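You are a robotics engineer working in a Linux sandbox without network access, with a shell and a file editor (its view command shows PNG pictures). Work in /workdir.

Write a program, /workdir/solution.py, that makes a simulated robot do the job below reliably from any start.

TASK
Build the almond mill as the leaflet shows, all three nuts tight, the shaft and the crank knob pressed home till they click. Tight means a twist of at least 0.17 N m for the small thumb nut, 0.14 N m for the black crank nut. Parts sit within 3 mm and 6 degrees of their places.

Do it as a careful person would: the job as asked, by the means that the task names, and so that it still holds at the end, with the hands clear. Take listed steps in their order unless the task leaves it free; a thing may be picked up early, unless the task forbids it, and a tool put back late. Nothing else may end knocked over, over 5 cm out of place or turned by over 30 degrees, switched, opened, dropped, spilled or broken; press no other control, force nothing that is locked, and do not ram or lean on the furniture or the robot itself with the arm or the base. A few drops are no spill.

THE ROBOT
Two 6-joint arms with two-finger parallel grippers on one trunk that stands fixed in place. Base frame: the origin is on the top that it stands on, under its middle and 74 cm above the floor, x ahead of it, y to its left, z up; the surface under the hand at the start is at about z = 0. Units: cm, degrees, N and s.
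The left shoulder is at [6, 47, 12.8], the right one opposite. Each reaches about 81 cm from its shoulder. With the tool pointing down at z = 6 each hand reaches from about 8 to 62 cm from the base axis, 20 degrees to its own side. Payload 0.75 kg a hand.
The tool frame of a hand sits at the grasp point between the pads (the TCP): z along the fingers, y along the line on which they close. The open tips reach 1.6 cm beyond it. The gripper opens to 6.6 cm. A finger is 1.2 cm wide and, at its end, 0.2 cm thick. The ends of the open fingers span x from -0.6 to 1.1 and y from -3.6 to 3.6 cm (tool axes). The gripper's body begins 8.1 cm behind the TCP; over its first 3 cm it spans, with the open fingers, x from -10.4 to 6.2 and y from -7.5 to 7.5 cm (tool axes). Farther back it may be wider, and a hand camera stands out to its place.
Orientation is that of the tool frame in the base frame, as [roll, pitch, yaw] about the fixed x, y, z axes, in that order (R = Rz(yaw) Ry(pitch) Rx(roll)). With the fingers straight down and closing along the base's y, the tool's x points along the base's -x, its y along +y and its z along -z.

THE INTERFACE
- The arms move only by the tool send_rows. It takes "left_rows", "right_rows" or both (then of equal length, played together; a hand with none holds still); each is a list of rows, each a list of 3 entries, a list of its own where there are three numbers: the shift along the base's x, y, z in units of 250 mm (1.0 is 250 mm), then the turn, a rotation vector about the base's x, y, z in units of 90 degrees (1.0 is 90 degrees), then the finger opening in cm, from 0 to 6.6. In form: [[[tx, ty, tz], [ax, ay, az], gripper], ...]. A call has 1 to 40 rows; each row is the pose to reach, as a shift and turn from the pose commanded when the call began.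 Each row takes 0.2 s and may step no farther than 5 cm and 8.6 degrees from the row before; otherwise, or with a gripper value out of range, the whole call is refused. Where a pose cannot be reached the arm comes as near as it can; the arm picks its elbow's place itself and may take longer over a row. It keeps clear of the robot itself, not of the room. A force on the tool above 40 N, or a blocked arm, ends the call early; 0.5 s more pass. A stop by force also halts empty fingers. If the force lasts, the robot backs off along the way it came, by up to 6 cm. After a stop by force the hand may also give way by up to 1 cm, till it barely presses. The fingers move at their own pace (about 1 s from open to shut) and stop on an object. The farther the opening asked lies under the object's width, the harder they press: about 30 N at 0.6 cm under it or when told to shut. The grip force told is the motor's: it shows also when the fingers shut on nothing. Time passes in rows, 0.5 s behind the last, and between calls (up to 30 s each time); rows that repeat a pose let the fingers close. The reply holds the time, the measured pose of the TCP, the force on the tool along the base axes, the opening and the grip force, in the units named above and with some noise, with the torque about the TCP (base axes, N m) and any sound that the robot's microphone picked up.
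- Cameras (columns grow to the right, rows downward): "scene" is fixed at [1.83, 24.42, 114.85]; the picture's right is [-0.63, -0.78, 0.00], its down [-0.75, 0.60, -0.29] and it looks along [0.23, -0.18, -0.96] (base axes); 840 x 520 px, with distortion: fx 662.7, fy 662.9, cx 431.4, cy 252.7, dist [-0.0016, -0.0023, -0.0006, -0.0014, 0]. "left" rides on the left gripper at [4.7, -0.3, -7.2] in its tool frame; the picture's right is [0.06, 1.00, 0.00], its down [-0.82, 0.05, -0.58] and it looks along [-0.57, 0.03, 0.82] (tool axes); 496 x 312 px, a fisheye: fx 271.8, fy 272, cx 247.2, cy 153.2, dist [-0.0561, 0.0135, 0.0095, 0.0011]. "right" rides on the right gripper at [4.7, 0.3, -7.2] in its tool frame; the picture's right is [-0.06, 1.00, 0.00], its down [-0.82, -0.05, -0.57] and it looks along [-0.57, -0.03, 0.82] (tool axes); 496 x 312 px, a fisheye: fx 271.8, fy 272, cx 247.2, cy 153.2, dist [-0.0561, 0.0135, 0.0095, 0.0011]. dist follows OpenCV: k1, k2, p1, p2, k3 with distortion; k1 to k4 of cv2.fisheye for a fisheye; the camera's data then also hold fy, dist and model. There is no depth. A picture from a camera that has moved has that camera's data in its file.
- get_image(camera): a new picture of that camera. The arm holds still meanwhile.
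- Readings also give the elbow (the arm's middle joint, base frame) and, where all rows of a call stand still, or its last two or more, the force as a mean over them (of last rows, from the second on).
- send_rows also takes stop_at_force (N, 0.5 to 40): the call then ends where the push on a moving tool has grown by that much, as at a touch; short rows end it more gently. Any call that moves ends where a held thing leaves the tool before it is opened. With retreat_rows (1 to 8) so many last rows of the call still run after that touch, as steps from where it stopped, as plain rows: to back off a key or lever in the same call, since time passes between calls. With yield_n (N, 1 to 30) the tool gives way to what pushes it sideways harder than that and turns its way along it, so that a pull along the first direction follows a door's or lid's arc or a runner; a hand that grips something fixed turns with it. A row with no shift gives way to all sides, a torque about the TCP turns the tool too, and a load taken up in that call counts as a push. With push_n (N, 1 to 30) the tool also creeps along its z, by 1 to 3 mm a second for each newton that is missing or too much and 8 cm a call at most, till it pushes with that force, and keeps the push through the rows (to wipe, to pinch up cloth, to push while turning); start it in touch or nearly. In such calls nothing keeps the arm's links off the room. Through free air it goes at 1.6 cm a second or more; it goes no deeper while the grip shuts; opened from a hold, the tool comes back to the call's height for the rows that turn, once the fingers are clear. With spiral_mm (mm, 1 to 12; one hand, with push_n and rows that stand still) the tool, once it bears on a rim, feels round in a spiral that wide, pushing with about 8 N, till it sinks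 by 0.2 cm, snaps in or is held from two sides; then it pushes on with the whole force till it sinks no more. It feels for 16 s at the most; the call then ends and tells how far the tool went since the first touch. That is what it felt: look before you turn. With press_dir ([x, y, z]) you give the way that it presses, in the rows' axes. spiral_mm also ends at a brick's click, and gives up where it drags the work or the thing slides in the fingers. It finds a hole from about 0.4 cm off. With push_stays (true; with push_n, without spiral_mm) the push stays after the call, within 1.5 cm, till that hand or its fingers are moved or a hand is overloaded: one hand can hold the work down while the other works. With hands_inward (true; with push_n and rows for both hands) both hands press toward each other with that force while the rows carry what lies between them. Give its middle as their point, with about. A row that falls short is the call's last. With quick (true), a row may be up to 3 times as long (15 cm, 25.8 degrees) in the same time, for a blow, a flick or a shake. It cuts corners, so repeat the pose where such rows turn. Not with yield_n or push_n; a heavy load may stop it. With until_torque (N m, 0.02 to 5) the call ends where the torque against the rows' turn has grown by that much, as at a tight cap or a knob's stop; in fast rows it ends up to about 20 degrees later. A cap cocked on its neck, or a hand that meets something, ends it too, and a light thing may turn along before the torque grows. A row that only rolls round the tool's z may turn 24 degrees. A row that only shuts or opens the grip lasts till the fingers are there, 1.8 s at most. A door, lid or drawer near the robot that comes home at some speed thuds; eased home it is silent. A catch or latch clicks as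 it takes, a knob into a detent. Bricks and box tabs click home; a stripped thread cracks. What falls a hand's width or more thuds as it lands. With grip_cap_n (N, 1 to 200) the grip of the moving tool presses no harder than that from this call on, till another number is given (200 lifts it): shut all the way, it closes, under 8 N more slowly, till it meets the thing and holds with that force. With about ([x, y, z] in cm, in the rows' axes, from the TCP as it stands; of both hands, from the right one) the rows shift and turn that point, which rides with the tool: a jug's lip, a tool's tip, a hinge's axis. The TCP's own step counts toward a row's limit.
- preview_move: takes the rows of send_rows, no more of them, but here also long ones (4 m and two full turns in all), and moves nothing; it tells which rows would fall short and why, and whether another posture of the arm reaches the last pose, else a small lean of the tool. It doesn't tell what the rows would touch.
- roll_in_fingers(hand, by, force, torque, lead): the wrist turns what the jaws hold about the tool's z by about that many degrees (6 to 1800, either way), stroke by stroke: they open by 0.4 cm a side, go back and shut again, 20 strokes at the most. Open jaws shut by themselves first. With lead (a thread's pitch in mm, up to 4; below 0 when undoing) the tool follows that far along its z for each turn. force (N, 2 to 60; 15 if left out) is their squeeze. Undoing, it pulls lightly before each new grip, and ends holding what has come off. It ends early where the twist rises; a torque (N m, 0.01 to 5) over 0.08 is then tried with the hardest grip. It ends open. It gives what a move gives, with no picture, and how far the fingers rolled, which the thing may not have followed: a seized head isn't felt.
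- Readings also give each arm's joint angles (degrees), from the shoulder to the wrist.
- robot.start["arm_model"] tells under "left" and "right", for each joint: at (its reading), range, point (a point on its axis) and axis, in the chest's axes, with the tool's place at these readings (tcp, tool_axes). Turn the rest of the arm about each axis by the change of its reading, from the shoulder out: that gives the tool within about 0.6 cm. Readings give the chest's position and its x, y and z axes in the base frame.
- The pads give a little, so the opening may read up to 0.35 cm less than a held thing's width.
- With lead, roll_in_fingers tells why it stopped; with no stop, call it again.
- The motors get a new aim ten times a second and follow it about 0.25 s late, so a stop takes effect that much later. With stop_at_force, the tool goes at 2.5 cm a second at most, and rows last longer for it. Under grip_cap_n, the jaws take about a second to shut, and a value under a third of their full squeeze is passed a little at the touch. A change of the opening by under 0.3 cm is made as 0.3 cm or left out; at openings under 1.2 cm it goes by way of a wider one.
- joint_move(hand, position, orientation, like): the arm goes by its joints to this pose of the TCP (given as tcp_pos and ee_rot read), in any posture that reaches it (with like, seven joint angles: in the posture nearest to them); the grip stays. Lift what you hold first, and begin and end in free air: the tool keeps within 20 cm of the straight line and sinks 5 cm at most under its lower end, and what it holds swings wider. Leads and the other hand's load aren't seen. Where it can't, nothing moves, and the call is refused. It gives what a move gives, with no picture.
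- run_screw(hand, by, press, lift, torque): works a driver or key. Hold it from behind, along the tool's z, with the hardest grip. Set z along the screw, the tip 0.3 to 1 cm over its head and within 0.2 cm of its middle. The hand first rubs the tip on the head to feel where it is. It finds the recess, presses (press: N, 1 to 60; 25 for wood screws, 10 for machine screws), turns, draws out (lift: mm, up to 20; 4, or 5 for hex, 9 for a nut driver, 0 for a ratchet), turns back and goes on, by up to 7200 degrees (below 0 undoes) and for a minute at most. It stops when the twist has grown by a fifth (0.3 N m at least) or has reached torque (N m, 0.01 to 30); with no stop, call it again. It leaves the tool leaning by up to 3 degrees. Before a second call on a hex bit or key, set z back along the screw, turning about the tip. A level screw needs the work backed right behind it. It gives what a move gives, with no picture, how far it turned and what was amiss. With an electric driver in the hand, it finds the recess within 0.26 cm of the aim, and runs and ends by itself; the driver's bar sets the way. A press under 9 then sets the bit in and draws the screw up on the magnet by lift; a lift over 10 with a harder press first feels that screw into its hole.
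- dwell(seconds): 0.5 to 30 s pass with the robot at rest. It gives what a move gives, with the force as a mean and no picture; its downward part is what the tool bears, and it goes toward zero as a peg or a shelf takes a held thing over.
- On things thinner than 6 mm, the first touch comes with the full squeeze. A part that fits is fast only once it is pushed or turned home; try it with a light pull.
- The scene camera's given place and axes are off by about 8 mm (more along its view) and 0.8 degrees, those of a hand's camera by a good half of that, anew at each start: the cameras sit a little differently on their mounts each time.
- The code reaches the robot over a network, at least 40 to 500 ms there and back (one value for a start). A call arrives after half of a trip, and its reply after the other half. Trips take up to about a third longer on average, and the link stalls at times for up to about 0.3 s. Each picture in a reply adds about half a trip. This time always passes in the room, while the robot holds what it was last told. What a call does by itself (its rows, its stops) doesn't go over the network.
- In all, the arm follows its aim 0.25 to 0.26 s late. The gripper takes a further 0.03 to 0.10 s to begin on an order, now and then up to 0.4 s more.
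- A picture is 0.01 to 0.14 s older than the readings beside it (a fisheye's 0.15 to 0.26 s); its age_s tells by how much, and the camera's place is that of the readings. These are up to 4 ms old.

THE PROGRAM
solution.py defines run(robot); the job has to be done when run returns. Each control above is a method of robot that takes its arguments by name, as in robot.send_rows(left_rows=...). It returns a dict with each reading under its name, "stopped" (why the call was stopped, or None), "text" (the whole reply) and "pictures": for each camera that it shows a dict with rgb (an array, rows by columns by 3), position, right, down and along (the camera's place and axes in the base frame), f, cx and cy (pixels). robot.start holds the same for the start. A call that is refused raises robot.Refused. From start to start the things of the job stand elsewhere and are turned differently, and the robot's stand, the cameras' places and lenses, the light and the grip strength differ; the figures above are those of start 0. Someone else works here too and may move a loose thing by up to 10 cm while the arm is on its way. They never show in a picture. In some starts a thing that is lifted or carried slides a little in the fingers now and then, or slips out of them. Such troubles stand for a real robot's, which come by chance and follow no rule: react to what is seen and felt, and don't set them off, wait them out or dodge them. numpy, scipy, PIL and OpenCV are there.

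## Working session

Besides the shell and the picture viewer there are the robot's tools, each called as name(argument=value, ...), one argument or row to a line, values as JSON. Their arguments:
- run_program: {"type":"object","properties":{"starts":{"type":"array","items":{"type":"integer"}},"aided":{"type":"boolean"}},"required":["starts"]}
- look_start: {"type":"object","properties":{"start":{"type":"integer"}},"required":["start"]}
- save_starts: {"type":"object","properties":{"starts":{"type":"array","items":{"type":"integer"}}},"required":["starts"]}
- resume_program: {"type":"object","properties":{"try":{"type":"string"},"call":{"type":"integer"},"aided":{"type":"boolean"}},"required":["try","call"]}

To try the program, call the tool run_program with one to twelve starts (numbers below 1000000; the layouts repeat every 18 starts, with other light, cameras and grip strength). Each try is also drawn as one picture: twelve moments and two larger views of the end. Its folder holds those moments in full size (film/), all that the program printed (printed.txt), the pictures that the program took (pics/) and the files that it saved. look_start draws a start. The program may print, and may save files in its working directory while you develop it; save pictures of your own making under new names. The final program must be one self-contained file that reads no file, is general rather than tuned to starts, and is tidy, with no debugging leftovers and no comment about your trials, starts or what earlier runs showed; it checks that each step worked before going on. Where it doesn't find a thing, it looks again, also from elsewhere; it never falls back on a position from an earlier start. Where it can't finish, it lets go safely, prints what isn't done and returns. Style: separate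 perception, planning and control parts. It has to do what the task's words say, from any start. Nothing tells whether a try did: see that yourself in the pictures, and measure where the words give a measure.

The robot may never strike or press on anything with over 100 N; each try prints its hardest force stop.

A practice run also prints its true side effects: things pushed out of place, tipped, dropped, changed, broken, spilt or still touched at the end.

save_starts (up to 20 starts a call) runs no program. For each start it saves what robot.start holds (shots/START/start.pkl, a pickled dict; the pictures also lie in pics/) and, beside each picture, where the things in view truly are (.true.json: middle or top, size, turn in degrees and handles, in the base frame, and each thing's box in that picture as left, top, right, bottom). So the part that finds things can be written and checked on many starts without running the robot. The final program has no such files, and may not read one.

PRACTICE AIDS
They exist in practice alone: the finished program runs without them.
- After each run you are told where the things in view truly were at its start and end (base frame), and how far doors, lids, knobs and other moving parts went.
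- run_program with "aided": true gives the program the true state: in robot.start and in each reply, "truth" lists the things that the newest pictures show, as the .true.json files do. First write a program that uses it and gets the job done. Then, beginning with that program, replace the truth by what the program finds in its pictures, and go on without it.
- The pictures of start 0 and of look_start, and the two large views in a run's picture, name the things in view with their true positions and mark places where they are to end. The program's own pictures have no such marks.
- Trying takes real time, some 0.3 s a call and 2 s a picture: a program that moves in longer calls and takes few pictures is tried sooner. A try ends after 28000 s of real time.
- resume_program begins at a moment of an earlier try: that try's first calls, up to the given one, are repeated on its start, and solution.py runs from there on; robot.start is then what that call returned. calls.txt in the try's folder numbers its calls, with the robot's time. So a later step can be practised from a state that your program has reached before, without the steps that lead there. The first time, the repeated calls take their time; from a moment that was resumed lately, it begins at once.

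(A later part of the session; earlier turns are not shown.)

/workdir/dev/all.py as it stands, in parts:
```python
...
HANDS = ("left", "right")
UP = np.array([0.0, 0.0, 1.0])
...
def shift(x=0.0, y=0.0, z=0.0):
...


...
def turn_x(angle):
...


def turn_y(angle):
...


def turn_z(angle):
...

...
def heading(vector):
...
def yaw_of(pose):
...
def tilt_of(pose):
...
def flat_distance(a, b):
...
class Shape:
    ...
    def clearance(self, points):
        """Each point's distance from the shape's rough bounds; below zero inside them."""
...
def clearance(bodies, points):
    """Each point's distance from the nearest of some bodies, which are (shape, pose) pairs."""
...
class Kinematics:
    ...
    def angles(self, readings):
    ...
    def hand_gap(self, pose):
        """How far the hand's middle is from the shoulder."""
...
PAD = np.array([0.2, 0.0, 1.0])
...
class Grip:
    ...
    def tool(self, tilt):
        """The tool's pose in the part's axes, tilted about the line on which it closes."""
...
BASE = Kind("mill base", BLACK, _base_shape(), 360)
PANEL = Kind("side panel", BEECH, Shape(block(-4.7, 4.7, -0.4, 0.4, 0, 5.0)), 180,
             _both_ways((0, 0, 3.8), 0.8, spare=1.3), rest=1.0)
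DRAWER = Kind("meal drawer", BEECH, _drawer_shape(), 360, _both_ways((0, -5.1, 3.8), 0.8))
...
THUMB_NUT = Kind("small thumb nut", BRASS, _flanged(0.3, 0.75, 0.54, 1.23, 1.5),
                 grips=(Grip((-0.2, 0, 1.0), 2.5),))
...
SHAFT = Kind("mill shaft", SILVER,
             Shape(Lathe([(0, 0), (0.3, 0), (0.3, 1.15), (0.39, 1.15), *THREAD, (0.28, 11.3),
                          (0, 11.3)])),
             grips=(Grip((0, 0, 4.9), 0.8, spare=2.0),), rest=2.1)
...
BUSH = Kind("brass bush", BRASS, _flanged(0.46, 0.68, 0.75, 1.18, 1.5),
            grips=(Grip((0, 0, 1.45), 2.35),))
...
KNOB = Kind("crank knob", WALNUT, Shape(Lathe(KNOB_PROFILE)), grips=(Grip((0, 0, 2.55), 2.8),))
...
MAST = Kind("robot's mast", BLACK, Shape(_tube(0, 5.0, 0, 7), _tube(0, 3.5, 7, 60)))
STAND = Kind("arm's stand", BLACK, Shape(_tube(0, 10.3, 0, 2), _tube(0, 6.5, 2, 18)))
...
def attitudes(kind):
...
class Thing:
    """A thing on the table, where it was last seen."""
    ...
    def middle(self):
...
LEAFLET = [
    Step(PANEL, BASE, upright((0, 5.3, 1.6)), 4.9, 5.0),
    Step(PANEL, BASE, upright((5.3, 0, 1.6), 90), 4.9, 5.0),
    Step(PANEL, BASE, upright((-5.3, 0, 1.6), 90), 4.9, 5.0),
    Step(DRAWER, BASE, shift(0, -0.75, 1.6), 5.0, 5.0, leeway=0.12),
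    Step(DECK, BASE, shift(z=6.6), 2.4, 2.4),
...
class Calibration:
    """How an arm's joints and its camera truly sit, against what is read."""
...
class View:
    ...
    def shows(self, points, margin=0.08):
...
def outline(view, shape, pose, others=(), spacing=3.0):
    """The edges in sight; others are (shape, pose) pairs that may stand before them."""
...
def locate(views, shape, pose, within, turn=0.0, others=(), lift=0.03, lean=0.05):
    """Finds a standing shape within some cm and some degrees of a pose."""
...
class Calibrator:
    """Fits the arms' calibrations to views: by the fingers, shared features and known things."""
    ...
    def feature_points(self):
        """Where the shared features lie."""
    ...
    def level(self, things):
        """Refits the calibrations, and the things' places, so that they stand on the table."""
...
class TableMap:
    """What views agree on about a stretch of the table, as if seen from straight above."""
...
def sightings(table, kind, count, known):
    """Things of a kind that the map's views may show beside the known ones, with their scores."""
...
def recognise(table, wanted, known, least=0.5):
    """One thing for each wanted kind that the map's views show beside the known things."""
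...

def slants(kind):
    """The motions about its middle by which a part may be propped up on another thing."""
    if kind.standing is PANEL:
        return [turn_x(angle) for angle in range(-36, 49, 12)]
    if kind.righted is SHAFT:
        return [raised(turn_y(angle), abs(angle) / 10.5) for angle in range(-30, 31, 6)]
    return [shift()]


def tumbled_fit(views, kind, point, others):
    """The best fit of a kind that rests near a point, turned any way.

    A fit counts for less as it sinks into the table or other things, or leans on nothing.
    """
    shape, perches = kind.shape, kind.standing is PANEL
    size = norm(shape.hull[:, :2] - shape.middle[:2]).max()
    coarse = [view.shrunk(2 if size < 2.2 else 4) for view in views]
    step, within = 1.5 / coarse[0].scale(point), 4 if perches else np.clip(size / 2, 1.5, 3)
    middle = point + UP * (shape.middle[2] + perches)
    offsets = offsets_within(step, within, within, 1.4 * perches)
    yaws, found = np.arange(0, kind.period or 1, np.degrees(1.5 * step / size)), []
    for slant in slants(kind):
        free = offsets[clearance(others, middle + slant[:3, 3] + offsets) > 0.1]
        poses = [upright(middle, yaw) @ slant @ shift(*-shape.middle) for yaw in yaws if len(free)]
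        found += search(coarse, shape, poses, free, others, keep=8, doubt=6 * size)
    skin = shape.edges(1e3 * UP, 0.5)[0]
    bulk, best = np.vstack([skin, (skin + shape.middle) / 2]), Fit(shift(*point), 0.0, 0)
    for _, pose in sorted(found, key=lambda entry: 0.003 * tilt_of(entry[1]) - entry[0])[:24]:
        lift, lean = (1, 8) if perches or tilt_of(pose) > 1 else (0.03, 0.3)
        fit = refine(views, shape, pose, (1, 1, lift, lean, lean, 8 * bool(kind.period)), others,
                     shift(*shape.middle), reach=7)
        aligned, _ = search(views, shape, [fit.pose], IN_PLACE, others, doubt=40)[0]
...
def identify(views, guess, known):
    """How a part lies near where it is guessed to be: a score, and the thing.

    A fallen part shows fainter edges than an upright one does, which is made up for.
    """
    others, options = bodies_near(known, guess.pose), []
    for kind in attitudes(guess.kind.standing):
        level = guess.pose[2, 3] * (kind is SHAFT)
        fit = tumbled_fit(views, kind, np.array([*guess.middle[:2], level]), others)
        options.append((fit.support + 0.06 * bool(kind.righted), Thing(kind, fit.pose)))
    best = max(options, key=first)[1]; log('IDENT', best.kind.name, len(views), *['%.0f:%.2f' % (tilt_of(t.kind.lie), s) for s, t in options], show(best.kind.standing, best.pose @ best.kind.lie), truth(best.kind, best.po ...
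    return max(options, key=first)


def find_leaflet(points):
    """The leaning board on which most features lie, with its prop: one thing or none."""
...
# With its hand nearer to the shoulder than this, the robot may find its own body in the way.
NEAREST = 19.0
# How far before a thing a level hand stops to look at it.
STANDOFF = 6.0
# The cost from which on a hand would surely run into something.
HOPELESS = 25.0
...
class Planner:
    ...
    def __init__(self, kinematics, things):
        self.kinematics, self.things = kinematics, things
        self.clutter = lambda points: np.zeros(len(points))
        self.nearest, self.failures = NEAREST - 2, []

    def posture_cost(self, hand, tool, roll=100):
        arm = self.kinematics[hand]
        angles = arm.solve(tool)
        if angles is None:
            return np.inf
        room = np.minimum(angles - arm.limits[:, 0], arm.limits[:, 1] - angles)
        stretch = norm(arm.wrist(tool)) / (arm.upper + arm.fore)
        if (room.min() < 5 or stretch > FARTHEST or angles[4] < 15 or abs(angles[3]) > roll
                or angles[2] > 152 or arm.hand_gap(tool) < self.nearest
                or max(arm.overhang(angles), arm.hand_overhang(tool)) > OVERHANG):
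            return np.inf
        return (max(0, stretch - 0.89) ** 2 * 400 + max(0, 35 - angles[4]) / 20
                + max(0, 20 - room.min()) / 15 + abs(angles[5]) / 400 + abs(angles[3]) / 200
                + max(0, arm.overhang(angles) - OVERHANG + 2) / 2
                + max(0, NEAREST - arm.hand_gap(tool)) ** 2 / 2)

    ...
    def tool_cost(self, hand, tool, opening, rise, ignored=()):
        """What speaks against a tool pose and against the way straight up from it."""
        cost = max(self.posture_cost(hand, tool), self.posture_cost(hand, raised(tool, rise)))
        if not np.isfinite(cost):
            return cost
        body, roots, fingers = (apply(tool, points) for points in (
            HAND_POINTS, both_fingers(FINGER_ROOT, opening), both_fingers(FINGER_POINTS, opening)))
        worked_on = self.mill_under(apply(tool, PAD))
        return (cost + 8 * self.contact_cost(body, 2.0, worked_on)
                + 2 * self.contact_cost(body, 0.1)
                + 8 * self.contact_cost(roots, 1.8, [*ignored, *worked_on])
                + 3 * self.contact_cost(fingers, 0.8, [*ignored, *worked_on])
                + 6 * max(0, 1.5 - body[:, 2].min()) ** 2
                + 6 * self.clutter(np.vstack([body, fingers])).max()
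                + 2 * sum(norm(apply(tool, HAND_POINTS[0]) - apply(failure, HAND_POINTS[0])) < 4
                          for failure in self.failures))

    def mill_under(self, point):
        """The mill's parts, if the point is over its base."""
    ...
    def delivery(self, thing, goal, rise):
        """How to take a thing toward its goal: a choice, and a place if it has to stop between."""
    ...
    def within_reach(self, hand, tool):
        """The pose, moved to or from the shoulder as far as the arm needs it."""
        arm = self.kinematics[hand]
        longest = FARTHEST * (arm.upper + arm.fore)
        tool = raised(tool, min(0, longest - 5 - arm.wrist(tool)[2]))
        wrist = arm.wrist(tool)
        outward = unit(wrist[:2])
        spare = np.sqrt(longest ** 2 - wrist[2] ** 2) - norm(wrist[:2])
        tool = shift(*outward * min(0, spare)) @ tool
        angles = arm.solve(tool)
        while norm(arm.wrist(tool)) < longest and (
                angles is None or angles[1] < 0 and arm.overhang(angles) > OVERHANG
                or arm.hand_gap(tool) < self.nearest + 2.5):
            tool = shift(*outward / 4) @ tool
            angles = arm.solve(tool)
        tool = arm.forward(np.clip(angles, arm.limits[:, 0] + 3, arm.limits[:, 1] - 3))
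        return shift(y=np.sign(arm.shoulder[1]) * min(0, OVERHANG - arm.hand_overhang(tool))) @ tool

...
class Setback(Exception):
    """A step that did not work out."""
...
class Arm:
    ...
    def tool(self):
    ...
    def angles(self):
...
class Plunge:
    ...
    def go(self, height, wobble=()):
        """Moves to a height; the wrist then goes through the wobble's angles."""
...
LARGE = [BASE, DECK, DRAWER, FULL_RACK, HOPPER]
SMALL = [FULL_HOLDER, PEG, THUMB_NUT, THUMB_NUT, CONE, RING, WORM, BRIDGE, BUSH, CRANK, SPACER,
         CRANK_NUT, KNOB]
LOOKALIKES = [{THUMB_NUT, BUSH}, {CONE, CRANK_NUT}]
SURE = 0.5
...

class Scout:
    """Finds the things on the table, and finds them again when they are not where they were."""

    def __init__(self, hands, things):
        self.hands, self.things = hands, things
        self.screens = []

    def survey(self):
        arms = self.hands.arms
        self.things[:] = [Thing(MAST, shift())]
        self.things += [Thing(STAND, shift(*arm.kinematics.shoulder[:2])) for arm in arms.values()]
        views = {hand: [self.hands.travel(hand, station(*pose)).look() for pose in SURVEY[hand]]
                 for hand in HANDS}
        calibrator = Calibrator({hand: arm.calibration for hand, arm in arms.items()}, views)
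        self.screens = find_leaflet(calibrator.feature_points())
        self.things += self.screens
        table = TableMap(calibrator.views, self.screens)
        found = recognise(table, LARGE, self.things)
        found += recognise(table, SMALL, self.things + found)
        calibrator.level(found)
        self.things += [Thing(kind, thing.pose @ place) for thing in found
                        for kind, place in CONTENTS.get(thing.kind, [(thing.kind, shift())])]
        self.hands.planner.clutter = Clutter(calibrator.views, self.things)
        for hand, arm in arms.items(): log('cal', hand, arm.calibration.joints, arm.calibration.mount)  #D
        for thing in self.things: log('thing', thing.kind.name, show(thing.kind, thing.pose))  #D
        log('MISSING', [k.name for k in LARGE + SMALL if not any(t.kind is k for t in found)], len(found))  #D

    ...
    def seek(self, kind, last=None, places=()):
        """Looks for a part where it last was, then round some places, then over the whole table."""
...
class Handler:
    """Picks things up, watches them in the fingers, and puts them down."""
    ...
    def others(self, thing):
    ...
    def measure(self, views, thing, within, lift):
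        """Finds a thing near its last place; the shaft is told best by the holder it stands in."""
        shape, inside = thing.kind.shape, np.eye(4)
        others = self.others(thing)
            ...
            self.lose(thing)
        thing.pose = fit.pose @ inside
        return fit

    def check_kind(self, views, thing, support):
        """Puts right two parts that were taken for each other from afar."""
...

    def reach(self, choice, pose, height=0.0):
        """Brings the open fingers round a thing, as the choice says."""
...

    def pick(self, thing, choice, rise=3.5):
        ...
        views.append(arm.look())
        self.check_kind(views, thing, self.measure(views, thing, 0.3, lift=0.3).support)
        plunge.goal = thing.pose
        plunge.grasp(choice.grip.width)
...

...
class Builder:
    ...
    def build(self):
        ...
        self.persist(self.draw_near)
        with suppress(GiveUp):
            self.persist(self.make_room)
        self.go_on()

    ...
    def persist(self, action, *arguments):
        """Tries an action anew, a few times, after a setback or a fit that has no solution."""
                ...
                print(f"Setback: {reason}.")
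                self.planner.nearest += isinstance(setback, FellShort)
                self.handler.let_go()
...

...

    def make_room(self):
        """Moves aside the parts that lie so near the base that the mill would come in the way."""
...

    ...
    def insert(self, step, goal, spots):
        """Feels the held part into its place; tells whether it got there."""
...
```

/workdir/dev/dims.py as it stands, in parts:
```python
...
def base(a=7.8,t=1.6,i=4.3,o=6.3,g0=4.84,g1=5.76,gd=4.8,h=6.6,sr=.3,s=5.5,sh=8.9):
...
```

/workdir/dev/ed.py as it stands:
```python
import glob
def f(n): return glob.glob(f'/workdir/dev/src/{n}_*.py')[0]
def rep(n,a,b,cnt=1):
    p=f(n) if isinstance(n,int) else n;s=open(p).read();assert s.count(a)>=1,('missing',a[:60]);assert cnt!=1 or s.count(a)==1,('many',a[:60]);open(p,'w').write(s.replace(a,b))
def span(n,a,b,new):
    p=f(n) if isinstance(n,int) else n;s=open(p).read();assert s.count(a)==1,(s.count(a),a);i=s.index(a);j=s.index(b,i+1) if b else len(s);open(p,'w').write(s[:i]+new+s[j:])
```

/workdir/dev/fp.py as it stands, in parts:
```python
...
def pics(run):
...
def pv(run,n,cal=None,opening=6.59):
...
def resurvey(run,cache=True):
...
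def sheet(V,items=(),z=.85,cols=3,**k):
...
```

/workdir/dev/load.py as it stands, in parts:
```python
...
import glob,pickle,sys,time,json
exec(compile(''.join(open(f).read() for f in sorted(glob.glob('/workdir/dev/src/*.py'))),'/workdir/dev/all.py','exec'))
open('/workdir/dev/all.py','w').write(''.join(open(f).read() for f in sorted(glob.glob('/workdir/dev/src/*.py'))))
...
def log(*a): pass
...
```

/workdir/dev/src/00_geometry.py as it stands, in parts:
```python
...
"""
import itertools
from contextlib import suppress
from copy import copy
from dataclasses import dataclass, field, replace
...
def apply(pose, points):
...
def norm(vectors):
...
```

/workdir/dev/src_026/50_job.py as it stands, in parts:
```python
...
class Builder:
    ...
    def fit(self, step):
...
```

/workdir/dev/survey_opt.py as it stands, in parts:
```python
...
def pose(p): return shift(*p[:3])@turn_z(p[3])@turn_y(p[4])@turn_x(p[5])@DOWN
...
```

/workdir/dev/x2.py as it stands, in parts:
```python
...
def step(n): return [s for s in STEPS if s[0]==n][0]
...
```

```bash
cd /workdir/dev; cat > /tmp/e.py <<'E'
import sys;sys.path.insert(0,'/workdir/dev')
from ed import *
span(50,'    def check_kind(self','    def reach(self','''    def rival(self, thing):
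        """A loose part that looks like a loose thing from afar, if there is one."""
        return next((other for other in self.things if not (other.fitted or thing.fitted)
                     and {other.kind, thing.kind} in LOOKALIKES), None)

    def exchange(self, thing, rival):
        """Puts right two parts that were taken for each other."""
        thing.kind, rival.kind = rival.kind, thing.kind
        if self.hold:
            self.origin.kind = thing.kind
        raise Setback(f"the {thing.kind.name} was taken for the {rival.kind.name}")

    def check_kind(self, views, thing):
        """Tries both a part's shape and its rival's; a thumb nut's knurls blur its outline."""
        if rival := self.rival(thing):
            own, other = (
                locate(views, kind.shape, thing.pose, 1, 0, self.others(thing), lift=0.003).support
                + 0.11 * (kind is THUMB_NUT) for kind in (thing.kind, rival.kind))
            log('RIVAL', rival.kind.name, 'own %.2f other %.2f' % (own, other))  #D
            if other > own + 0.05:
                self.exchange(thing, rival)

''')
rep(50,'''        self.check_kind(views, thing, self.measure(views, thing, 0.3, lift=0.3).support)
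''','''        self.check_kind(views, thing)
        self.measure(views, thing, 0.3, lift=0.3)
''')
rep(50,'''        thing.pose = fit.pose @ inside
        return fit
''','''        thing.pose = fit.pose @ inside
''')
rep(50,'''                break
            else:
                log('BOTTOM\'''','''                break
            elif step.torque and plunge.height < 0.22 and (rival := self.handler.rival(hold.thing)):
                # A nut stays up on its thread, so this is the part that looks like it.
                plunge.go(step.rise + 1.5)
                self.handler.exchange(hold.thing, rival)
            else:
                log('BOTTOM\'''')
# C
rep(50,'''        found = recognise(table, LARGE, self.things)
        found += recognise(table, SMALL, self.things + found)
        calibrator.level(found)
''','''        found = recognise(table, LARGE, self.things)
        found += recognise(table, SMALL, self.things + found)
        calibrator.level(found)
        found += recognise(table, lacking(LARGE + SMALL, found), self.things + found)
''')
rep(50,'''

class Scout:''','''

def lacking(kinds, things):
    """Those of the kinds for which there is no thing."""
    return list((Counter(kinds) - Counter(thing.kind.standing for thing in things)).elements())


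class Scout:''')
rep('/workdir/dev/src/00_geometry.py','import itertools\n','import itertools\nfrom collections import Counter\n')
rep(50,'''        with suppress(GiveUp):
            self.persist(self.make_room)
''','''        for preparation in (self.take_stock, self.make_room):
            with suppress(GiveUp):
                self.persist(preparation)
''')
rep(50,'''    def make_room(self):''','''    def take_stock(self):
        """Looks for the parts that the survey did not show, before the mill hides any."""
        for kind in lacking([step.kind for step in LEAFLET], self.things):
            self.scout.seek(kind)

    def make_room(self):''')
# B
rep(50,'self.planner.nearest += isinstance(setback, FellShort)','''if isinstance(setback, FellShort):
                    self.planner.widen_berth()''')
rep(30,'''        self.nearest, self.failures = NEAREST - 2, []
''','''        self.berth, self.failures = NEAREST + 0.5, []

    def widen_berth(self):
        """Keeps a hand that is on its way farther from the shoulder from now on."""
        self.berth = min(self.berth + 1, NEAREST + 4)
''')
rep(30,'arm.hand_gap(tool) < self.nearest + 2.5','arm.hand_gap(tool) < self.berth')
rep(30,'or angles[2] > 152 or arm.hand_gap(tool) < self.nearest\n','or abs(angles[0]) > 130 or angles[2] > 152 or arm.hand_gap(tool) < NEAREST - 2\n')
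rep(30,'''NEAREST = 19.0
''','''NEAREST = 19.0
# The radius and the height of the room round an arm's stand that the robot keeps fingers out of.
KEEP_OUT = 12.0, 8.8
''')
rep(30,'''        worked_on = self.mill_under(apply(tool, PAD))
        return (cost + 8''','''        worked_on = self.mill_under(apply(tool, PAD))
        low = fingers[fingers[:, 2] < KEEP_OUT[1]] - self.kinematics[hand].shoulder
        cost += 4 * (KEEP_OUT[0] - norm(low[:, :2])).max(initial=0) ** 2
        return (cost + 8''')
E
python3 /tmp/e.py; grep -n "nearest" src/*.py harness.py | head -20; cat harness.py; cat load.py | head -40; grep -n "def level" -A25 src/22*
```

```text
src/10_solids.py:179:    """Each point's distance from the nearest of some bodies, which are (shape, pose) pairs."""
src/20_view.py:221:    """Draws a shape onto the nearest edges of the views.
src/22_calibrate.py:14:    return map_coordinates(distances, 3 * pixels.T[::-1] + 1, order=1, mode="nearest", output=float)
src/22_calibrate.py:122:                for view in nearest_views(self.views, *thing.body, count=8)
src/24_table.py:107:def nearest_views(views, shape, pose, count=5):
src/24_table.py:131:        views = nearest_views(table.views, kind.shape, pose)
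src/50_job.py:664:        def nearest_upright():
src/50_job.py:668:            self.mill.inspect(nearest_upright())
src/50_job.py:674:            arm.move(raised(nearest_upright(), 0.4))

# ---- development harness ----
import pickle as _pk, time as _time, os as _os
np.set_printoptions(precision=2,suppress=True,linewidth=170)
_LOG=open('log.txt','w'); _N=[0]; TRUTH=[]
def log(*a): print('[%d]'%_N[0],*a,file=_LOG,flush=True)
_call=Link.call
def _c(self,control,**k):
    r=_call(self,control,**k); _N[0]+=1
    if r.get('truth'): TRUTH[:]=r['truth']
    with open('calls.pkl','ab') as f: _pk.dump((_N[0],control,k,{a:b for a,b in r.items() if a not in('pictures','truth','arm_model')},_ORD[:]),f)
    _ORD[:]=[]
    if control!='get_image':
        h=k.get('hand') or ('left' if 'left_rows' in k else 'right')
        extra=[l for l in r['text'].split('\n') if not l.startswith(('left_','right_','chest','time_s','left joints','right joints'))]
        log('   .',control[:4],h[0],len(k.get(h+'_rows',())),{a:b for a,b in k.items() if 'rows' not in a and a!='hand'} or '','t',r['time_s'],r[h+'_tcp_pos'],'F',r[h+'_wrist_force'],'Tz',r[h+'_ft_torque'][2],'w',r[h+'_gripper_width'],r[h+'_grip_force'],*extra)
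    return r
Link.call=_c
_ORD=[];_sd=Arm._send
def _s(self,orders,**k): _ORD[:]=[np.array(orders),self.bias,self.calibration.joints];return _sd(self,orders,**k)
Arm._send=_s
_vi=View.__init__
def _v(self,picture,calibration,*a):
    _vi(self,picture,calibration,*a); self.n=_N[0]
    _pk.dump((picture,calibration.joints,calibration.mount,calibration.kinematics and calibration.kinematics.sign,a,list(TRUTH)),open('v%d.pkl'%_N[0],'wb'))
View.__init__=_v
def truth(kind,near=None):
    c=[t for t in TRUTH if t['name']==kind.name]
    if not c: return None
    t=min(c,key=lambda t:norm(np.array(t['centre'])-near[:3,3]) if near is not None else 0)
    return t['centre'],t['yaw'],t['tilt']
def show(kind,pose): return '%s yaw %.1f tilt %.1f'%(apply(pose,(0,-.8,2.35) if kind is DRAWER else kind.shape.middle),yaw_of(pose),tilt_of(pose))
_li=Link.__init__
def _l(self,robot):
    _li(self,robot)
    if 'arm_model' not in self.readings: log('no arm model');self.readings['arm_model']=_pk.load(open('/workdir/shots/0/start.pkl','rb'))['arm_model']
    TRUTH[:]=robot.start.get('truth') or []
Link.__init__=_l
_KINDS={k.name:k for k in list(globals().values())[::-1] if isinstance(k,Kind)}
_KINDS.update({k.name+'#%d'%i:k for i,k in enumerate(FALLEN)})
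def mark(view,kind,pose):
    with open('marks.pkl','ab') as f: _pk.dump((view.n,kind.name,pose@kind.lie),f)
_ARM=('ordered_opening','lead','bias','order','anchored')
def checkpoint(b):
    d=dict(time=b.link.readings['time_s'],tcp=b.link.readings['left_tcp_pos'],n=_N[0],done=len(b.done),away=b.hands.away,clutter=b.planner.clutter.heights,model=b.link.readings['arm_model'],
      things=[(t.kind.name+('#%d'%FALLEN.index(t.kind) if t.kind in FALLEN else ''),t.pose,t.fitted,t in b.mill.parts.values(),t.kind.shape.low,t.kind.shape.high) for t in b.things],
      arms={h:([getattr(a,k) for k in _ARM],a.calibration.joints,a.calibration.mount) for h,a in b.hands.arms.items()})
    _pk.dump(d,open('state_%02d_%d.pkl'%(len(b.done),_N[0]),'wb'));log('CHECKPOINT',len(b.done),'cpu %.0f'%_time.process_time(),_time.strftime('%H:%M:%S'))
def resume(b):
    import glob
    r=b.link.readings
    if r['time_s']<1: return False
    ds=[_pk.load(open(f,'rb')) for f in glob.glob('/workdir/runs/*/state_*.pkl')]
    d=min(ds,key=lambda d:norm(np.array(d['tcp'])-r['left_tcp_pos'])+abs(d['time']-r['time_s'])/50);_N[0]=d['n']
    log('RESUME',d['done'],d['time'],r['time_s'],d['tcp'],r['left_tcp_pos'])
    b.done[:]=LEAFLET[:d['done']];b.hands.away=d['away'];c=b.planner.clutter=Clutter.__new__(Clutter);c.heights=d['clutter']
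    for n,p,f,m,lo,hi in d['things']:
        t=Thing(_KINDS.get(n) or Kind(n,SILVER,Shape(block(lo[0],hi[0],lo[1],hi[1],lo[2],hi[2]))),p,f);b.things.append(t)
        if m: b.mill.parts[t.kind]=t
        if n=='leaflet': b.scout.screens=[t]
    for h,(v,j,m) in d['arms'].items():
        a=b.hands.arms[h];a.calibration.joints,a.calibration.mount=j,m
        for k,x in zip(_ARM,v): setattr(a,k,x)
    b.go_on();return True
_START=int(_os.getcwd().split('start')[1].split('_')[0])
import os
os.environ.setdefault('OMP_NUM_THREADS','1')
import glob,pickle,sys,time,json
exec(compile(''.join(open(f).read() for f in sorted(glob.glob('/workdir/dev/src/*.py'))),'/workdir/dev/all.py','exec'))
open('/workdir/dev/all.py','w').write(''.join(open(f).read() for f in sorted(glob.glob('/workdir/dev/src/*.py'))))
from mont import mont
np.set_printoptions(precision=2,suppress=True,linewidth=170)
ST=pickle.load(open('/workdir/shots/0/start.pkl','rb'))
KIN={h:Kinematics(ST['arm_model'][h],np.array([0,0,12.8])) for h in HANDS}
def rundir(d): return sorted(glob.glob('/workdir/runs/*'))[-1] if d=='-' else glob.glob(f'/workdir/runs/{d}_*')[0]
def oldview(run,name,cal=None):
    d=pickle.load(open(f'{rundir(run)}/{name}.pkl','rb'));h=d['cam']
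    if h=='scene': return View(d['pic'],Calibration())
    q=KIN[h].angles(d[h+'_joint angles'])
    v=View(d['pic'],cal[h] if cal else Calibration(KIN[h]),q,make_pose(d[h+'_tcp_pos'],KIN[h].forward(q)[:3,:3]),d[h+'_gripper_width']);v.hand=h;v.name=name
    return v
def overlay(v,items,z=3,crop=None,gamma=.6,others=(),pad=12,size=None,draw=True):
    im=(255*(v.rgb/255.)**gamma).astype(np.uint8);P=[]
    for sh,T in items: P.append(outline(v,sh,T,[o for o in list(items)+list(others) if o[1] is not T],spacing=3).pixels)
    x0=y0=0
    if crop is not None:
        a=v.project(apply(items[crop][1],items[crop][0].hull));c=(a.min(0)+a.max(0))/2;r=min((a.max(0)-a.min(0)).max()/2+pad,156)
        x0,y0=np.clip(c-r,0,v.size-2*r).astype(int);im=im[y0:y0+int(2*r),x0:x0+int(2*r)]
        if size: z=size/im.shape[0]
    im=cv2.resize(im,None,fx=z,fy=z,interpolation=cv2.INTER_CUBIC)
    for p,col in zip(P if draw else [],itertools.cycle([(255,0,0),(0,255,255),(255,0,255),(0,0,255)])):
        for u in p: cv2.circle(im,tuple(np.rint(((u-(x0,y0)+.5)*z-.5)*8).astype(int).tolist()),5,col,-1,cv2.LINE_AA,3)
    return im[::-1,::-1]
def view(run,n):
    pic,j,m,sg,a,tr=pickle.load(open(f'{rundir(run)}/v{n}.pkl','rb'))
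    h=None if sg is None else 'left' if sg<0 else 'right'
    v=View(pic,Calibration(KIN.get(h),j,m),*a);v.truth=tr;v.hand=h;v.n=n;return v
def views(run): return [view(run,n) for n in sorted(int(os.path.basename(f)[1:-4]) for f in glob.glob(rundir(run)+'/v*.pkl'))]
def rundir(d): return sorted(glob.glob('/workdir/runs/*'))[-1] if d=='-' else f'/workdir/runs/{d}' if '_' in d else glob.glob(f'/workdir/runs/{d}_*')[0]
KINDS={k.name:k for k in list(globals().values())[::-1] if isinstance(k,Kind)}
KINDS.update({k.name+'#%d'%i:k for i,k in enumerate(FALLEN)})
def true_pose(t):
    k=KINDS[t['name']];return upright(t['centre'],t['yaw'])@shift(*-(np.array((0,-.8,2.35)) if k is DRAWER else k.shape.middle))
def truths(V):
    D={(t['name'],tuple(t['centre'])):t for v in V for t in v.truth if t['name'] in KINDS};out=[]
119:    def level(self, things):
120-        """Refits the calibrations, and the things' places, so that they stand on the table."""
121-        seen = [(view, number, edges) for number, thing in enumerate(things)
122-                for view in nearest_views(self.views, *thing.body, count=8)
123-                if (edges := edge_sightings(view, thing, bodies_near(things, thing.pose, thing)))]
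124-        poses = [thing.pose for thing in things]
125-
126-        def misfit(values):
127-            errors = [self._fingers_and_features(values[:24])]
128-            for thing, pose, (x, y, yaw) in zip(things, poses, values[24:].reshape(-1, 3)):
129-                thing.pose = shift(x, y) @ pose @ turn_z(yaw * bool(thing.kind.period))
130-            for view, number, edges in seen:
131-                pixels = view.project(apply(things[number].pose, edges.points))
132-                errors.append(((pixels - edges.pixels) * edges.normals).sum(1) / 1.5)
133-            return np.concatenate(errors)
134-
135-        extra = np.ones(3 * len(things))
136-        self.values = robust_fit(misfit, np.r_[self.values, 0 * extra], np.r_[self.SPREAD, extra],
137-                                 (3, 1.5, 0.7))[:24]
```

```bash
cd /workdir/dev; cat > /tmp/b.py <<'E'
import sys;sys.path.insert(0,'/workdir/dev')
from fp import *
import builtins
builtins.log=print;builtins.show=lambda k,p:apply(p,k.shape.middle);builtins.truth=builtins.mark=lambda *a:None
cal,things,P,V=resurvey('043_start100')
W=[pv('043_start100',n,cal,o) for n,o in zip((262,268),(6.59,4.1))]
t=min(things,key=lambda t:norm(t.middle[:2]-(19.1,15.9)));print(t.kind.name,t.middle)
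H=Handler.__new__(Handler);H.things=things;H.hold=None;H.lost={}
if t.kind is BUSH:
    r=H.rival(t);t.kind,r.kind=r.kind,t.kind
try:
    H.measure(W[:1],t,1.2,.003);H.check_kind(W,t)
except Setback as e: print(e)
cal,things,P,V=resurvey('043_start103')
t=[t for t in things if t.kind is KNOB][0];base=[t for t in things if t.kind is BASE][0];print(t.middle)
goal=base.pose@shift(6.95,0,15.9)
for r in (11.7,12.5,13.5,15):
  for ang in (0,-40,-72,-100):
    t.pose=shift(6,47)@turn_z(ang)@shift(r)
    P.things=[x for x in things if x is t or flat_distance(x.pose,t.pose)>8 or x.kind is STAND]
    c,s=P.delivery(t,goal,4)
    if c.tool is None: print(r,ang,'none');continue
    print(r,ang,'cost %.1f'%c.cost,c.hand,c.tilt,'closing off tangent %.0f'%((heading(c.tool[:3,1])-ang)%180-90),'gap %.1f'%KIN['left'].hand_gap(c.tool),s is not None)
E
python3 /tmp/b.py &
cat > /tmp/c.py <<'E'
import sys;sys.path.insert(0,'/workdir/dev')
from fp import *
run='043_start106';ns=list(pics(run))[:18]
V=[pv(run,n) for n in ns];cal={h:Calibration(KIN[h]) for h in HANDS}
things=[Thing(MAST,shift())]+[Thing(STAND,shift(*KIN[h].shoulder[:2])) for h in HANDS]
C=Calibrator(cal,{h:[v for v in V if v.hand==h] for h in HANDS});scr=find_leaflet(C.feature_points());things+=scr
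table=TableMap(C.views,scr);found=recognise(table,LARGE,things);found+=recognise(table,SMALL,things+found);C.level(found)
print([k.name for k in lacking(LARGE+SMALL,found)]);t0=time.time()
m=recognise(table,lacking(LARGE+SMALL,found),things+found);print([(t.kind.name,t.middle) for t in m],time.time()-t0);found+=m
print(recognise(table,lacking(LARGE+SMALL,found),things+found))
E
python3 /tmp/c.py; wait
```

```text
brass bush [18.68 15.43  0.75]
the brass bush was taken for the small thumb nut
[ 9.66 36.04  1.81]
11.7 0 cost 9.0 left -40 closing off tangent 0 gap 18.5 False
11.7 -40 cost 9.0 left -40 closing off tangent 0 gap 18.5 False
11.7 -72 cost 9.4 left -33 closing off tangent 0 gap 17.4 False
11.7 -100 cost 9.4 left -33 closing off tangent 0 gap 17.4 False
12.5 0 cost 4.8 left -33 closing off tangent 0 gap 18.2 False
12.5 -40 cost 4.8 left -33 closing off tangent 0 gap 18.2 False
12.5 -72 cost 5.1 left -33 closing off tangent 0 gap 18.2 False
12.5 -100 cost 5.1 left -33 closing off tangent 0 gap 18.2 False
13.5 0 cost 4.1 left -25 closing off tangent 0 gap 17.9 False
13.5 -40 cost 4.1 left -25 closing off tangent 0 gap 17.9 False
13.5 -72 cost 4.2 left -25 closing off tangent 0 gap 17.9 False
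13.5 -100 cost 4.1 left -25 closing off tangent 0 gap 17.9 False
15 0 cost 3.5 left -25 closing off tangent 0 gap 19.4 False
15 -40 cost 3.5 left -25 closing off tangent 0 gap 19.4 False
15 -72 cost 3.5 left -25 closing off tangent 0 gap 19.4 False
15 -100 cost 3.5 left -25 closing off tangent 0 gap 19.4 False
['feed worm']
[('feed worm', array([48.59,  5.75,  1.14]))] 0.20776581764221191
[]
```

```bash
cd /workdir/dev; cat > /tmp/d.py <<'E'
import sys;sys.path.insert(0,'/workdir/dev')
from fp import *
run='043_start107'
cal,things,P,V=resurvey(run)
ns=[n for n in pics(run) if 180<=n<=250]
W=[pv(run,n,cal) for n in ns]
for v in W: print(v.n,v.hand,v.eye,v.shows(np.array([[24.2,55.5,3.4]])),end=' | ')
print()
print('; '.join('%s %.1f %.1f'%(t.kind.name,*t.middle[:2]) for t in things[3:]))
sheet([v for v in W if v.shows(np.array([[24.2,55.5,3.4]]))[0]][:9],z=.8)
E
python3 /tmp/d.py; cat ../runs/043_start107/printed.txt | head -20
```

```text
184 left [39.16 52.43 22.54] [False] | 186 left [35.63 43.88 17.39] [ True] | 188 left [22.56 47.03 17.25] [False] | 190 left [18.78 46.95 27.63] [ True] | 192 left [46.57 43.67 27.42] [ True] | 194 left [27.25 52.03 22.87] [ True] | 196 left [24.1  43.36 17.44] [ True] | 198 left [21.39 55.05 22.7 ] [ True] | 200 left [26.44 43.37 31.32] [False] | 202 left [40.63 28.63 27.45] [ True] | 204 left [54.05 47.32 31.21] [ True] | 206 left [35.82 41.36 27.69] [False] | 208 left [18.96 56.2  27.93] [False] | 210 left [17.48 41.24 31.46] [False] | 212 left [27.28 25.11 31.3 ] [False] | 214 left [47.9  23.01 27.44] [ True] | 216 left [36.55 26.85 27.56] [False] | 218 left [48.4  37.7  27.62] [False] | 220 left [10.31 27.53 31.62] [False] | 222 left [ 4.69  7.75 27.45] [ True] | 225 right [ 23.88 -12.88  26.51] [False] | 227 right [ 42.48 -18.71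  21.67] [ True] | 229 right [ 35.11 -13.33  21.6 ] [False] | 231 right [ 47.94 -21.03  21.86] [False] | 234 left [16.67 -3.07 31.08] [False] | 236 left [ 8.38 15.71 27.7 ] [False] | 239 right [ 27.81 -24.83  30.05] [False] | 241 right [ 47.24 -22.07  26.44] [False] | 243 right [ 37.68 -26.68  26.7 ] [False] | 245 right [ 49.08 -36.77  26.7 ] [False] | 247 right [ 10.65 -27.08  30.41] [False] | 249 right [ 4.45 -8.52 26.68] [False] | 
leaflet 63.5 20.3; mill base 35.3 19.2; green deck plate 56.5 53.7; meal drawer 36.1 54.5; panel rack 44.3 36.3; side panel 48.3 36.3; side panel 44.3 36.3; side panel 40.3 36.4; copper hopper 48.5 -9.8; shaft holder 47.3 6.5; mill shaft 47.3 6.5; peg rest 28.9 -0.5; small thumb nut 24.5 52.5; small thumb nut 29.9 40.8; cone burr 37.5 -9.2; ring burr 29.3 -6.1; feed worm 8.2 32.9; black bridge 37.6 3.3; brass bush 15.4 10.8; mill crank 18.8 -9.0; copper spacer 24.3 3.3; black crank nut 23.0 12.5; crank knob 25.1 47.5
Setback: the left arm was stopped: stopped in row 6 (left hand): the held thing left the tool; the commanded pose is now the measured one.
Stopped: the meal drawer cannot be found. Not done: meal drawer, green deck plate, small thumb nut, small thumb nut, mill shaft, cone burr, ring burr, feed worm, copper hopper, black bridge, brass bush, mill crank, copper spacer, black crank nut, crank knob.
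```

View /workdir/v/a.png

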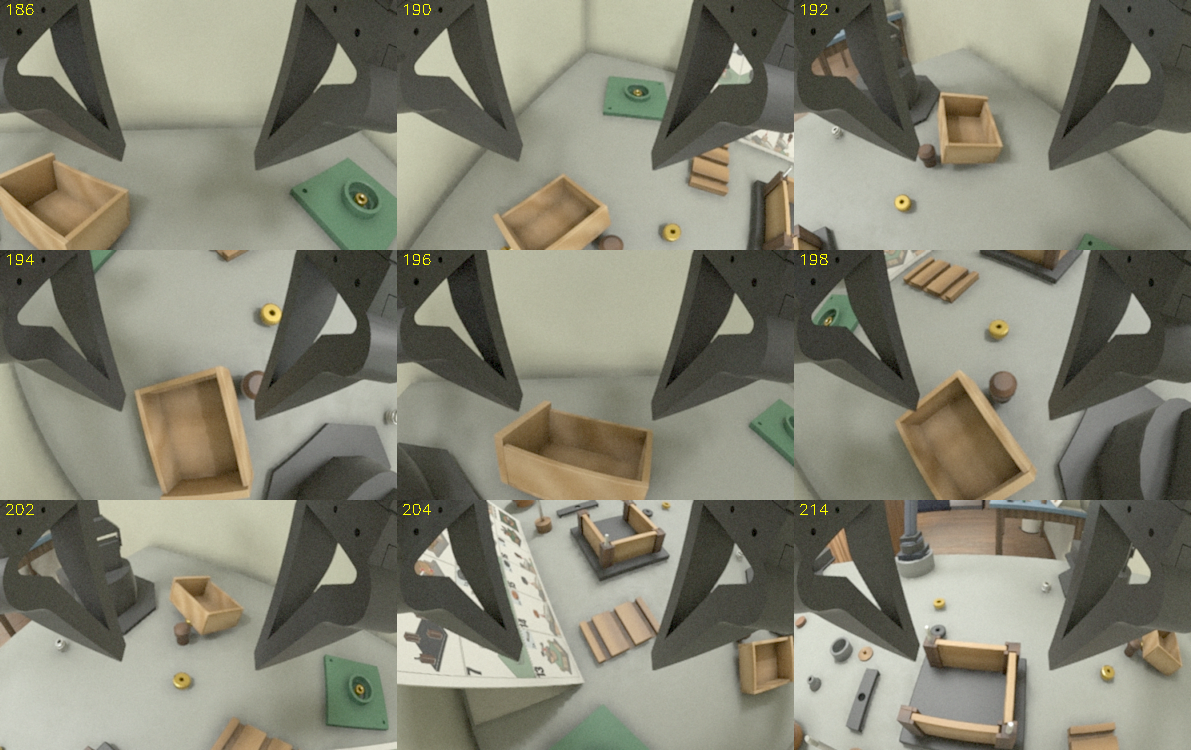

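```bash
cd /workdir/dev; grep -h "IDENT meal drawer\|IDENT green deck" ../runs/0[234]*/log.txt | cut -c1-150 | tail -40; cat x14.py; cat > /tmp/e.py <<'E'
import sys;sys.path.insert(0,'/workdir/dev')
from ed import *
span(24,'def slants(kind)','def tumbled_fit','''def slants(kind, propped):
    """The turns about its middle in which a part may rest, on the table or propped on a thing."""
    if kind.standing is PANEL:
        return [turn_x(angle) for angle in range(-36, 49, 12)]
    if kind.righted is SHAFT:
        return [turn_y(angle) for angle in range(-30, 31, 6)]
    if propped:
        return [turn_z(way) @ turn_x(9 * ring) @ turn_z(-way)
                for ring in (1, 2, 3) for way in range(0, 360, 60 // ring)]
    return [shift()]


''')
rep(24,'def tumbled_fit(views, kind, point, others):','def tumbled_fit(views, kind, point, others, propped=False):')
rep(24,'''    middle = point + UP * (shape.middle[2] + perches)
''','')
rep(24,'''    for slant in slants(kind):
        free = offsets[clearance(others, middle + slant[:3, 3] + offsets) > 0.1]
''','''    for slant in slants(kind, propped):
        lowest = apply(slant, shape.hull - shape.middle)[:, 2].min()
        middle = point + UP * (shape.middle[2] + 1 if perches else -lowest)
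        free = offsets[clearance(others, middle + offsets) > 0.1]
''')
span(24,'''    for kind in attitudes(guess.kind.standing):
        level''','''    best = max(options, key=first)[1]; log''','''    part, point = guess.kind.standing, guess.middle * (1, 1, 0)
    for kind in attitudes(part):
        fit = tumbled_fit(views, kind, point + UP * guess.pose[2, 3] * (kind is SHAFT), others)
        options.append((fit.support + 0.06 * bool(kind.righted), Thing(kind, fit.pose)))
    if max(options, key=first)[0] < SURE and part.shape.radius > 2 and not part.rest:
        fit = tumbled_fit(views, part, point, others, propped=True)
        options.append((fit.support - 0.03, Thing(part, fit.pose)))
''')
E
python3 /tmp/e.py
cat > /tmp/d.py <<'E'
import sys;sys.path.insert(0,'/workdir/dev')
from fp import *
import builtins
builtins.log=print;builtins.show=lambda k,p:(apply(p,k.shape.middle),yaw_of(p),tilt_of(p));builtins.truth=builtins.mark=lambda *a:None
run='043_start107'
cal,things,P,V=resurvey(run)
W=[pv(run,n,cal) for n in (194,196,198)]
d=[t for t in things if t.kind is DRAWER][0];things.remove(d)
table=TableMap([pv(run,n,cal) for n in (190,192)],[],((10,50),(33,73)))
G=sorted(sightings(table,DRAWER,3,things),key=first,reverse=True);print([(s,t.middle) for s,t in G])
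t0=time.time();s,t=identify(W,G[0][1],things);print(s,time.time()-t0)
things.append(t);base=[x for x in things if x.kind is BASE][0]
c,spot=P.delivery(t,base.pose@LEAFLET[3].seat,7.5);print(c.cost,c.tilt,spot)
sheet(W,[t.body])
t0=time.time();s,t=identify([pv(run,n,cal) for n in (184,186,188)],d,things[:-1]);print(s,time.time()-t0)
E
python3 /tmp/d.py
```

```text
[298] IDENT green deck plate 3 0:0.74 [33.09 48.64  1.08] yaw 88.6 tilt 0.4 ([32.9, 48.5, 1.1], 89.0, 0)
[206] IDENT meal drawer 3 0:0.72 [35.52 55.32  2.15] yaw -107.1 tilt 0.1 ([35.5, 55.6, 2.4], -107.0, 0)
[296] IDENT green deck plate 3 0:0.76 [43.95 48.43  1.21] yaw 68.4 tilt 0.1 ([44.1, 48.4, 1.1], -112.0, 0)
[225] IDENT meal drawer 3 0:0.63 [10.75 22.42  2.34] yaw -91.9 tilt 0.3 ([10.9, 22.4, 2.4], -92.0, 0)
[359] IDENT meal drawer 3 0:0.23 [18.82 20.8   2.35] yaw -93.6 tilt 0.4 ([10.3, 21.2, 2.4], 86.0, 0)
[370] IDENT meal drawer 3 0:0.78 [10.22 21.22  2.35] yaw 86.5 tilt 0.3 ([10.3, 21.2, 2.4], 86.0, 0)
[509] IDENT green deck plate 3 0:0.76 [40.41 36.45  1.06] yaw 5.9 tilt 0.2 ([40.4, 36.3, 1.1], 6.0, 0)
[233] IDENT meal drawer 3 0:0.76 [ 8.15 27.95  2.4 ] yaw 84.4 tilt 0.0 ([8.1, 27.7, 2.4], 85.0, 0)
[303] IDENT meal drawer 3 0:0.23 [13.05 22.4   2.32] yaw -98.0 tilt 0.4 ([8.7, 23.1, 2.4], -98.0, 0)
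[314] IDENT meal drawer 3 0:0.78 [ 8.57 23.03  2.3 ] yaw -98.3 tilt 0.9 ([8.7, 23.1, 2.4], -98.0, 0)
[381] IDENT green deck plate 3 0:0.74 [33.91 41.99  1.31] yaw 7.6 tilt 0.5 ([34.1, 42.0, 1.1], -173.0, 0)
[189] IDENT meal drawer 3 0:0.79 [16.58 15.93  2.28] yaw 68.9 tilt 0.4 ([16.6, 16.1, 2.4], 69.0, 0)
[394] IDENT green deck plate 3 0:0.66 [40.53 44.26  1.05] yaw 48.8 tilt 0.1 ([41.0, 44.7, 1.1], 49.0, 0)
[174] IDENT meal drawer 3 0:0.14 [38.91 54.44  2.37] yaw -101.9 tilt 0.7 None
[184] IDENT meal drawer 3 0:0.74 [39.13 46.59  2.12] yaw -105.5 tilt 0.3 None

_rng=np.random.default_rng(_START);_DROP=[]
_pick=Handler.pick
def _p(self,t,c,rise=3.5):
    _pick(self,t,c,rise)
    if not _DROP or t.fitted: return
    _DROP.pop();arm=self.hold.arm;P=self.planner;h=_rng.uniform(0,11)
    arm.follow([P.within_reach(arm.hand,raised(arm.tool,h))],pace=3);arm.ordered_opening=min(6.6,c.grip.width+.5);log('DROP',t.kind.name,'%.1f'%h)
    with suppress(Setback): arm.follow([P.within_reach(arm.hand,shift(*_rng.uniform(-2,2,2),5)@arm.tool)],pace=3,rest=4)
    with suppress(Setback): arm.set_opening(0)
    raise Setback('dropped')
Handler.pick=_p
_take=Builder.take
def _t(self,step):
    i=len(self.done);_DROP[:]=[0]*(i%4==_START%4)
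    if (_START,i) in ((70,5),(71,1)):
        c=self.mill.parts[BASE].pose[:3,3];log('FAKEMOVE');self.mill.shift_by(shift(*c)@shift(-4,3)@turn_z(12)@shift(*-c))
    _take(self,step)
Builder.take=_t
[(np.float64(0.5098557246184595), array([24.53, 55.21,  2.34])), (np.float64(0.41728232361840245), array([25.34, 57.46,  2.36])), (np.float64(0.40040045047602024), array([23.  , 55.88,  2.31]))]
0.48758948147702186 19.898001194000244
inf 0 None
0.1299575323012758 17.780290603637695
```

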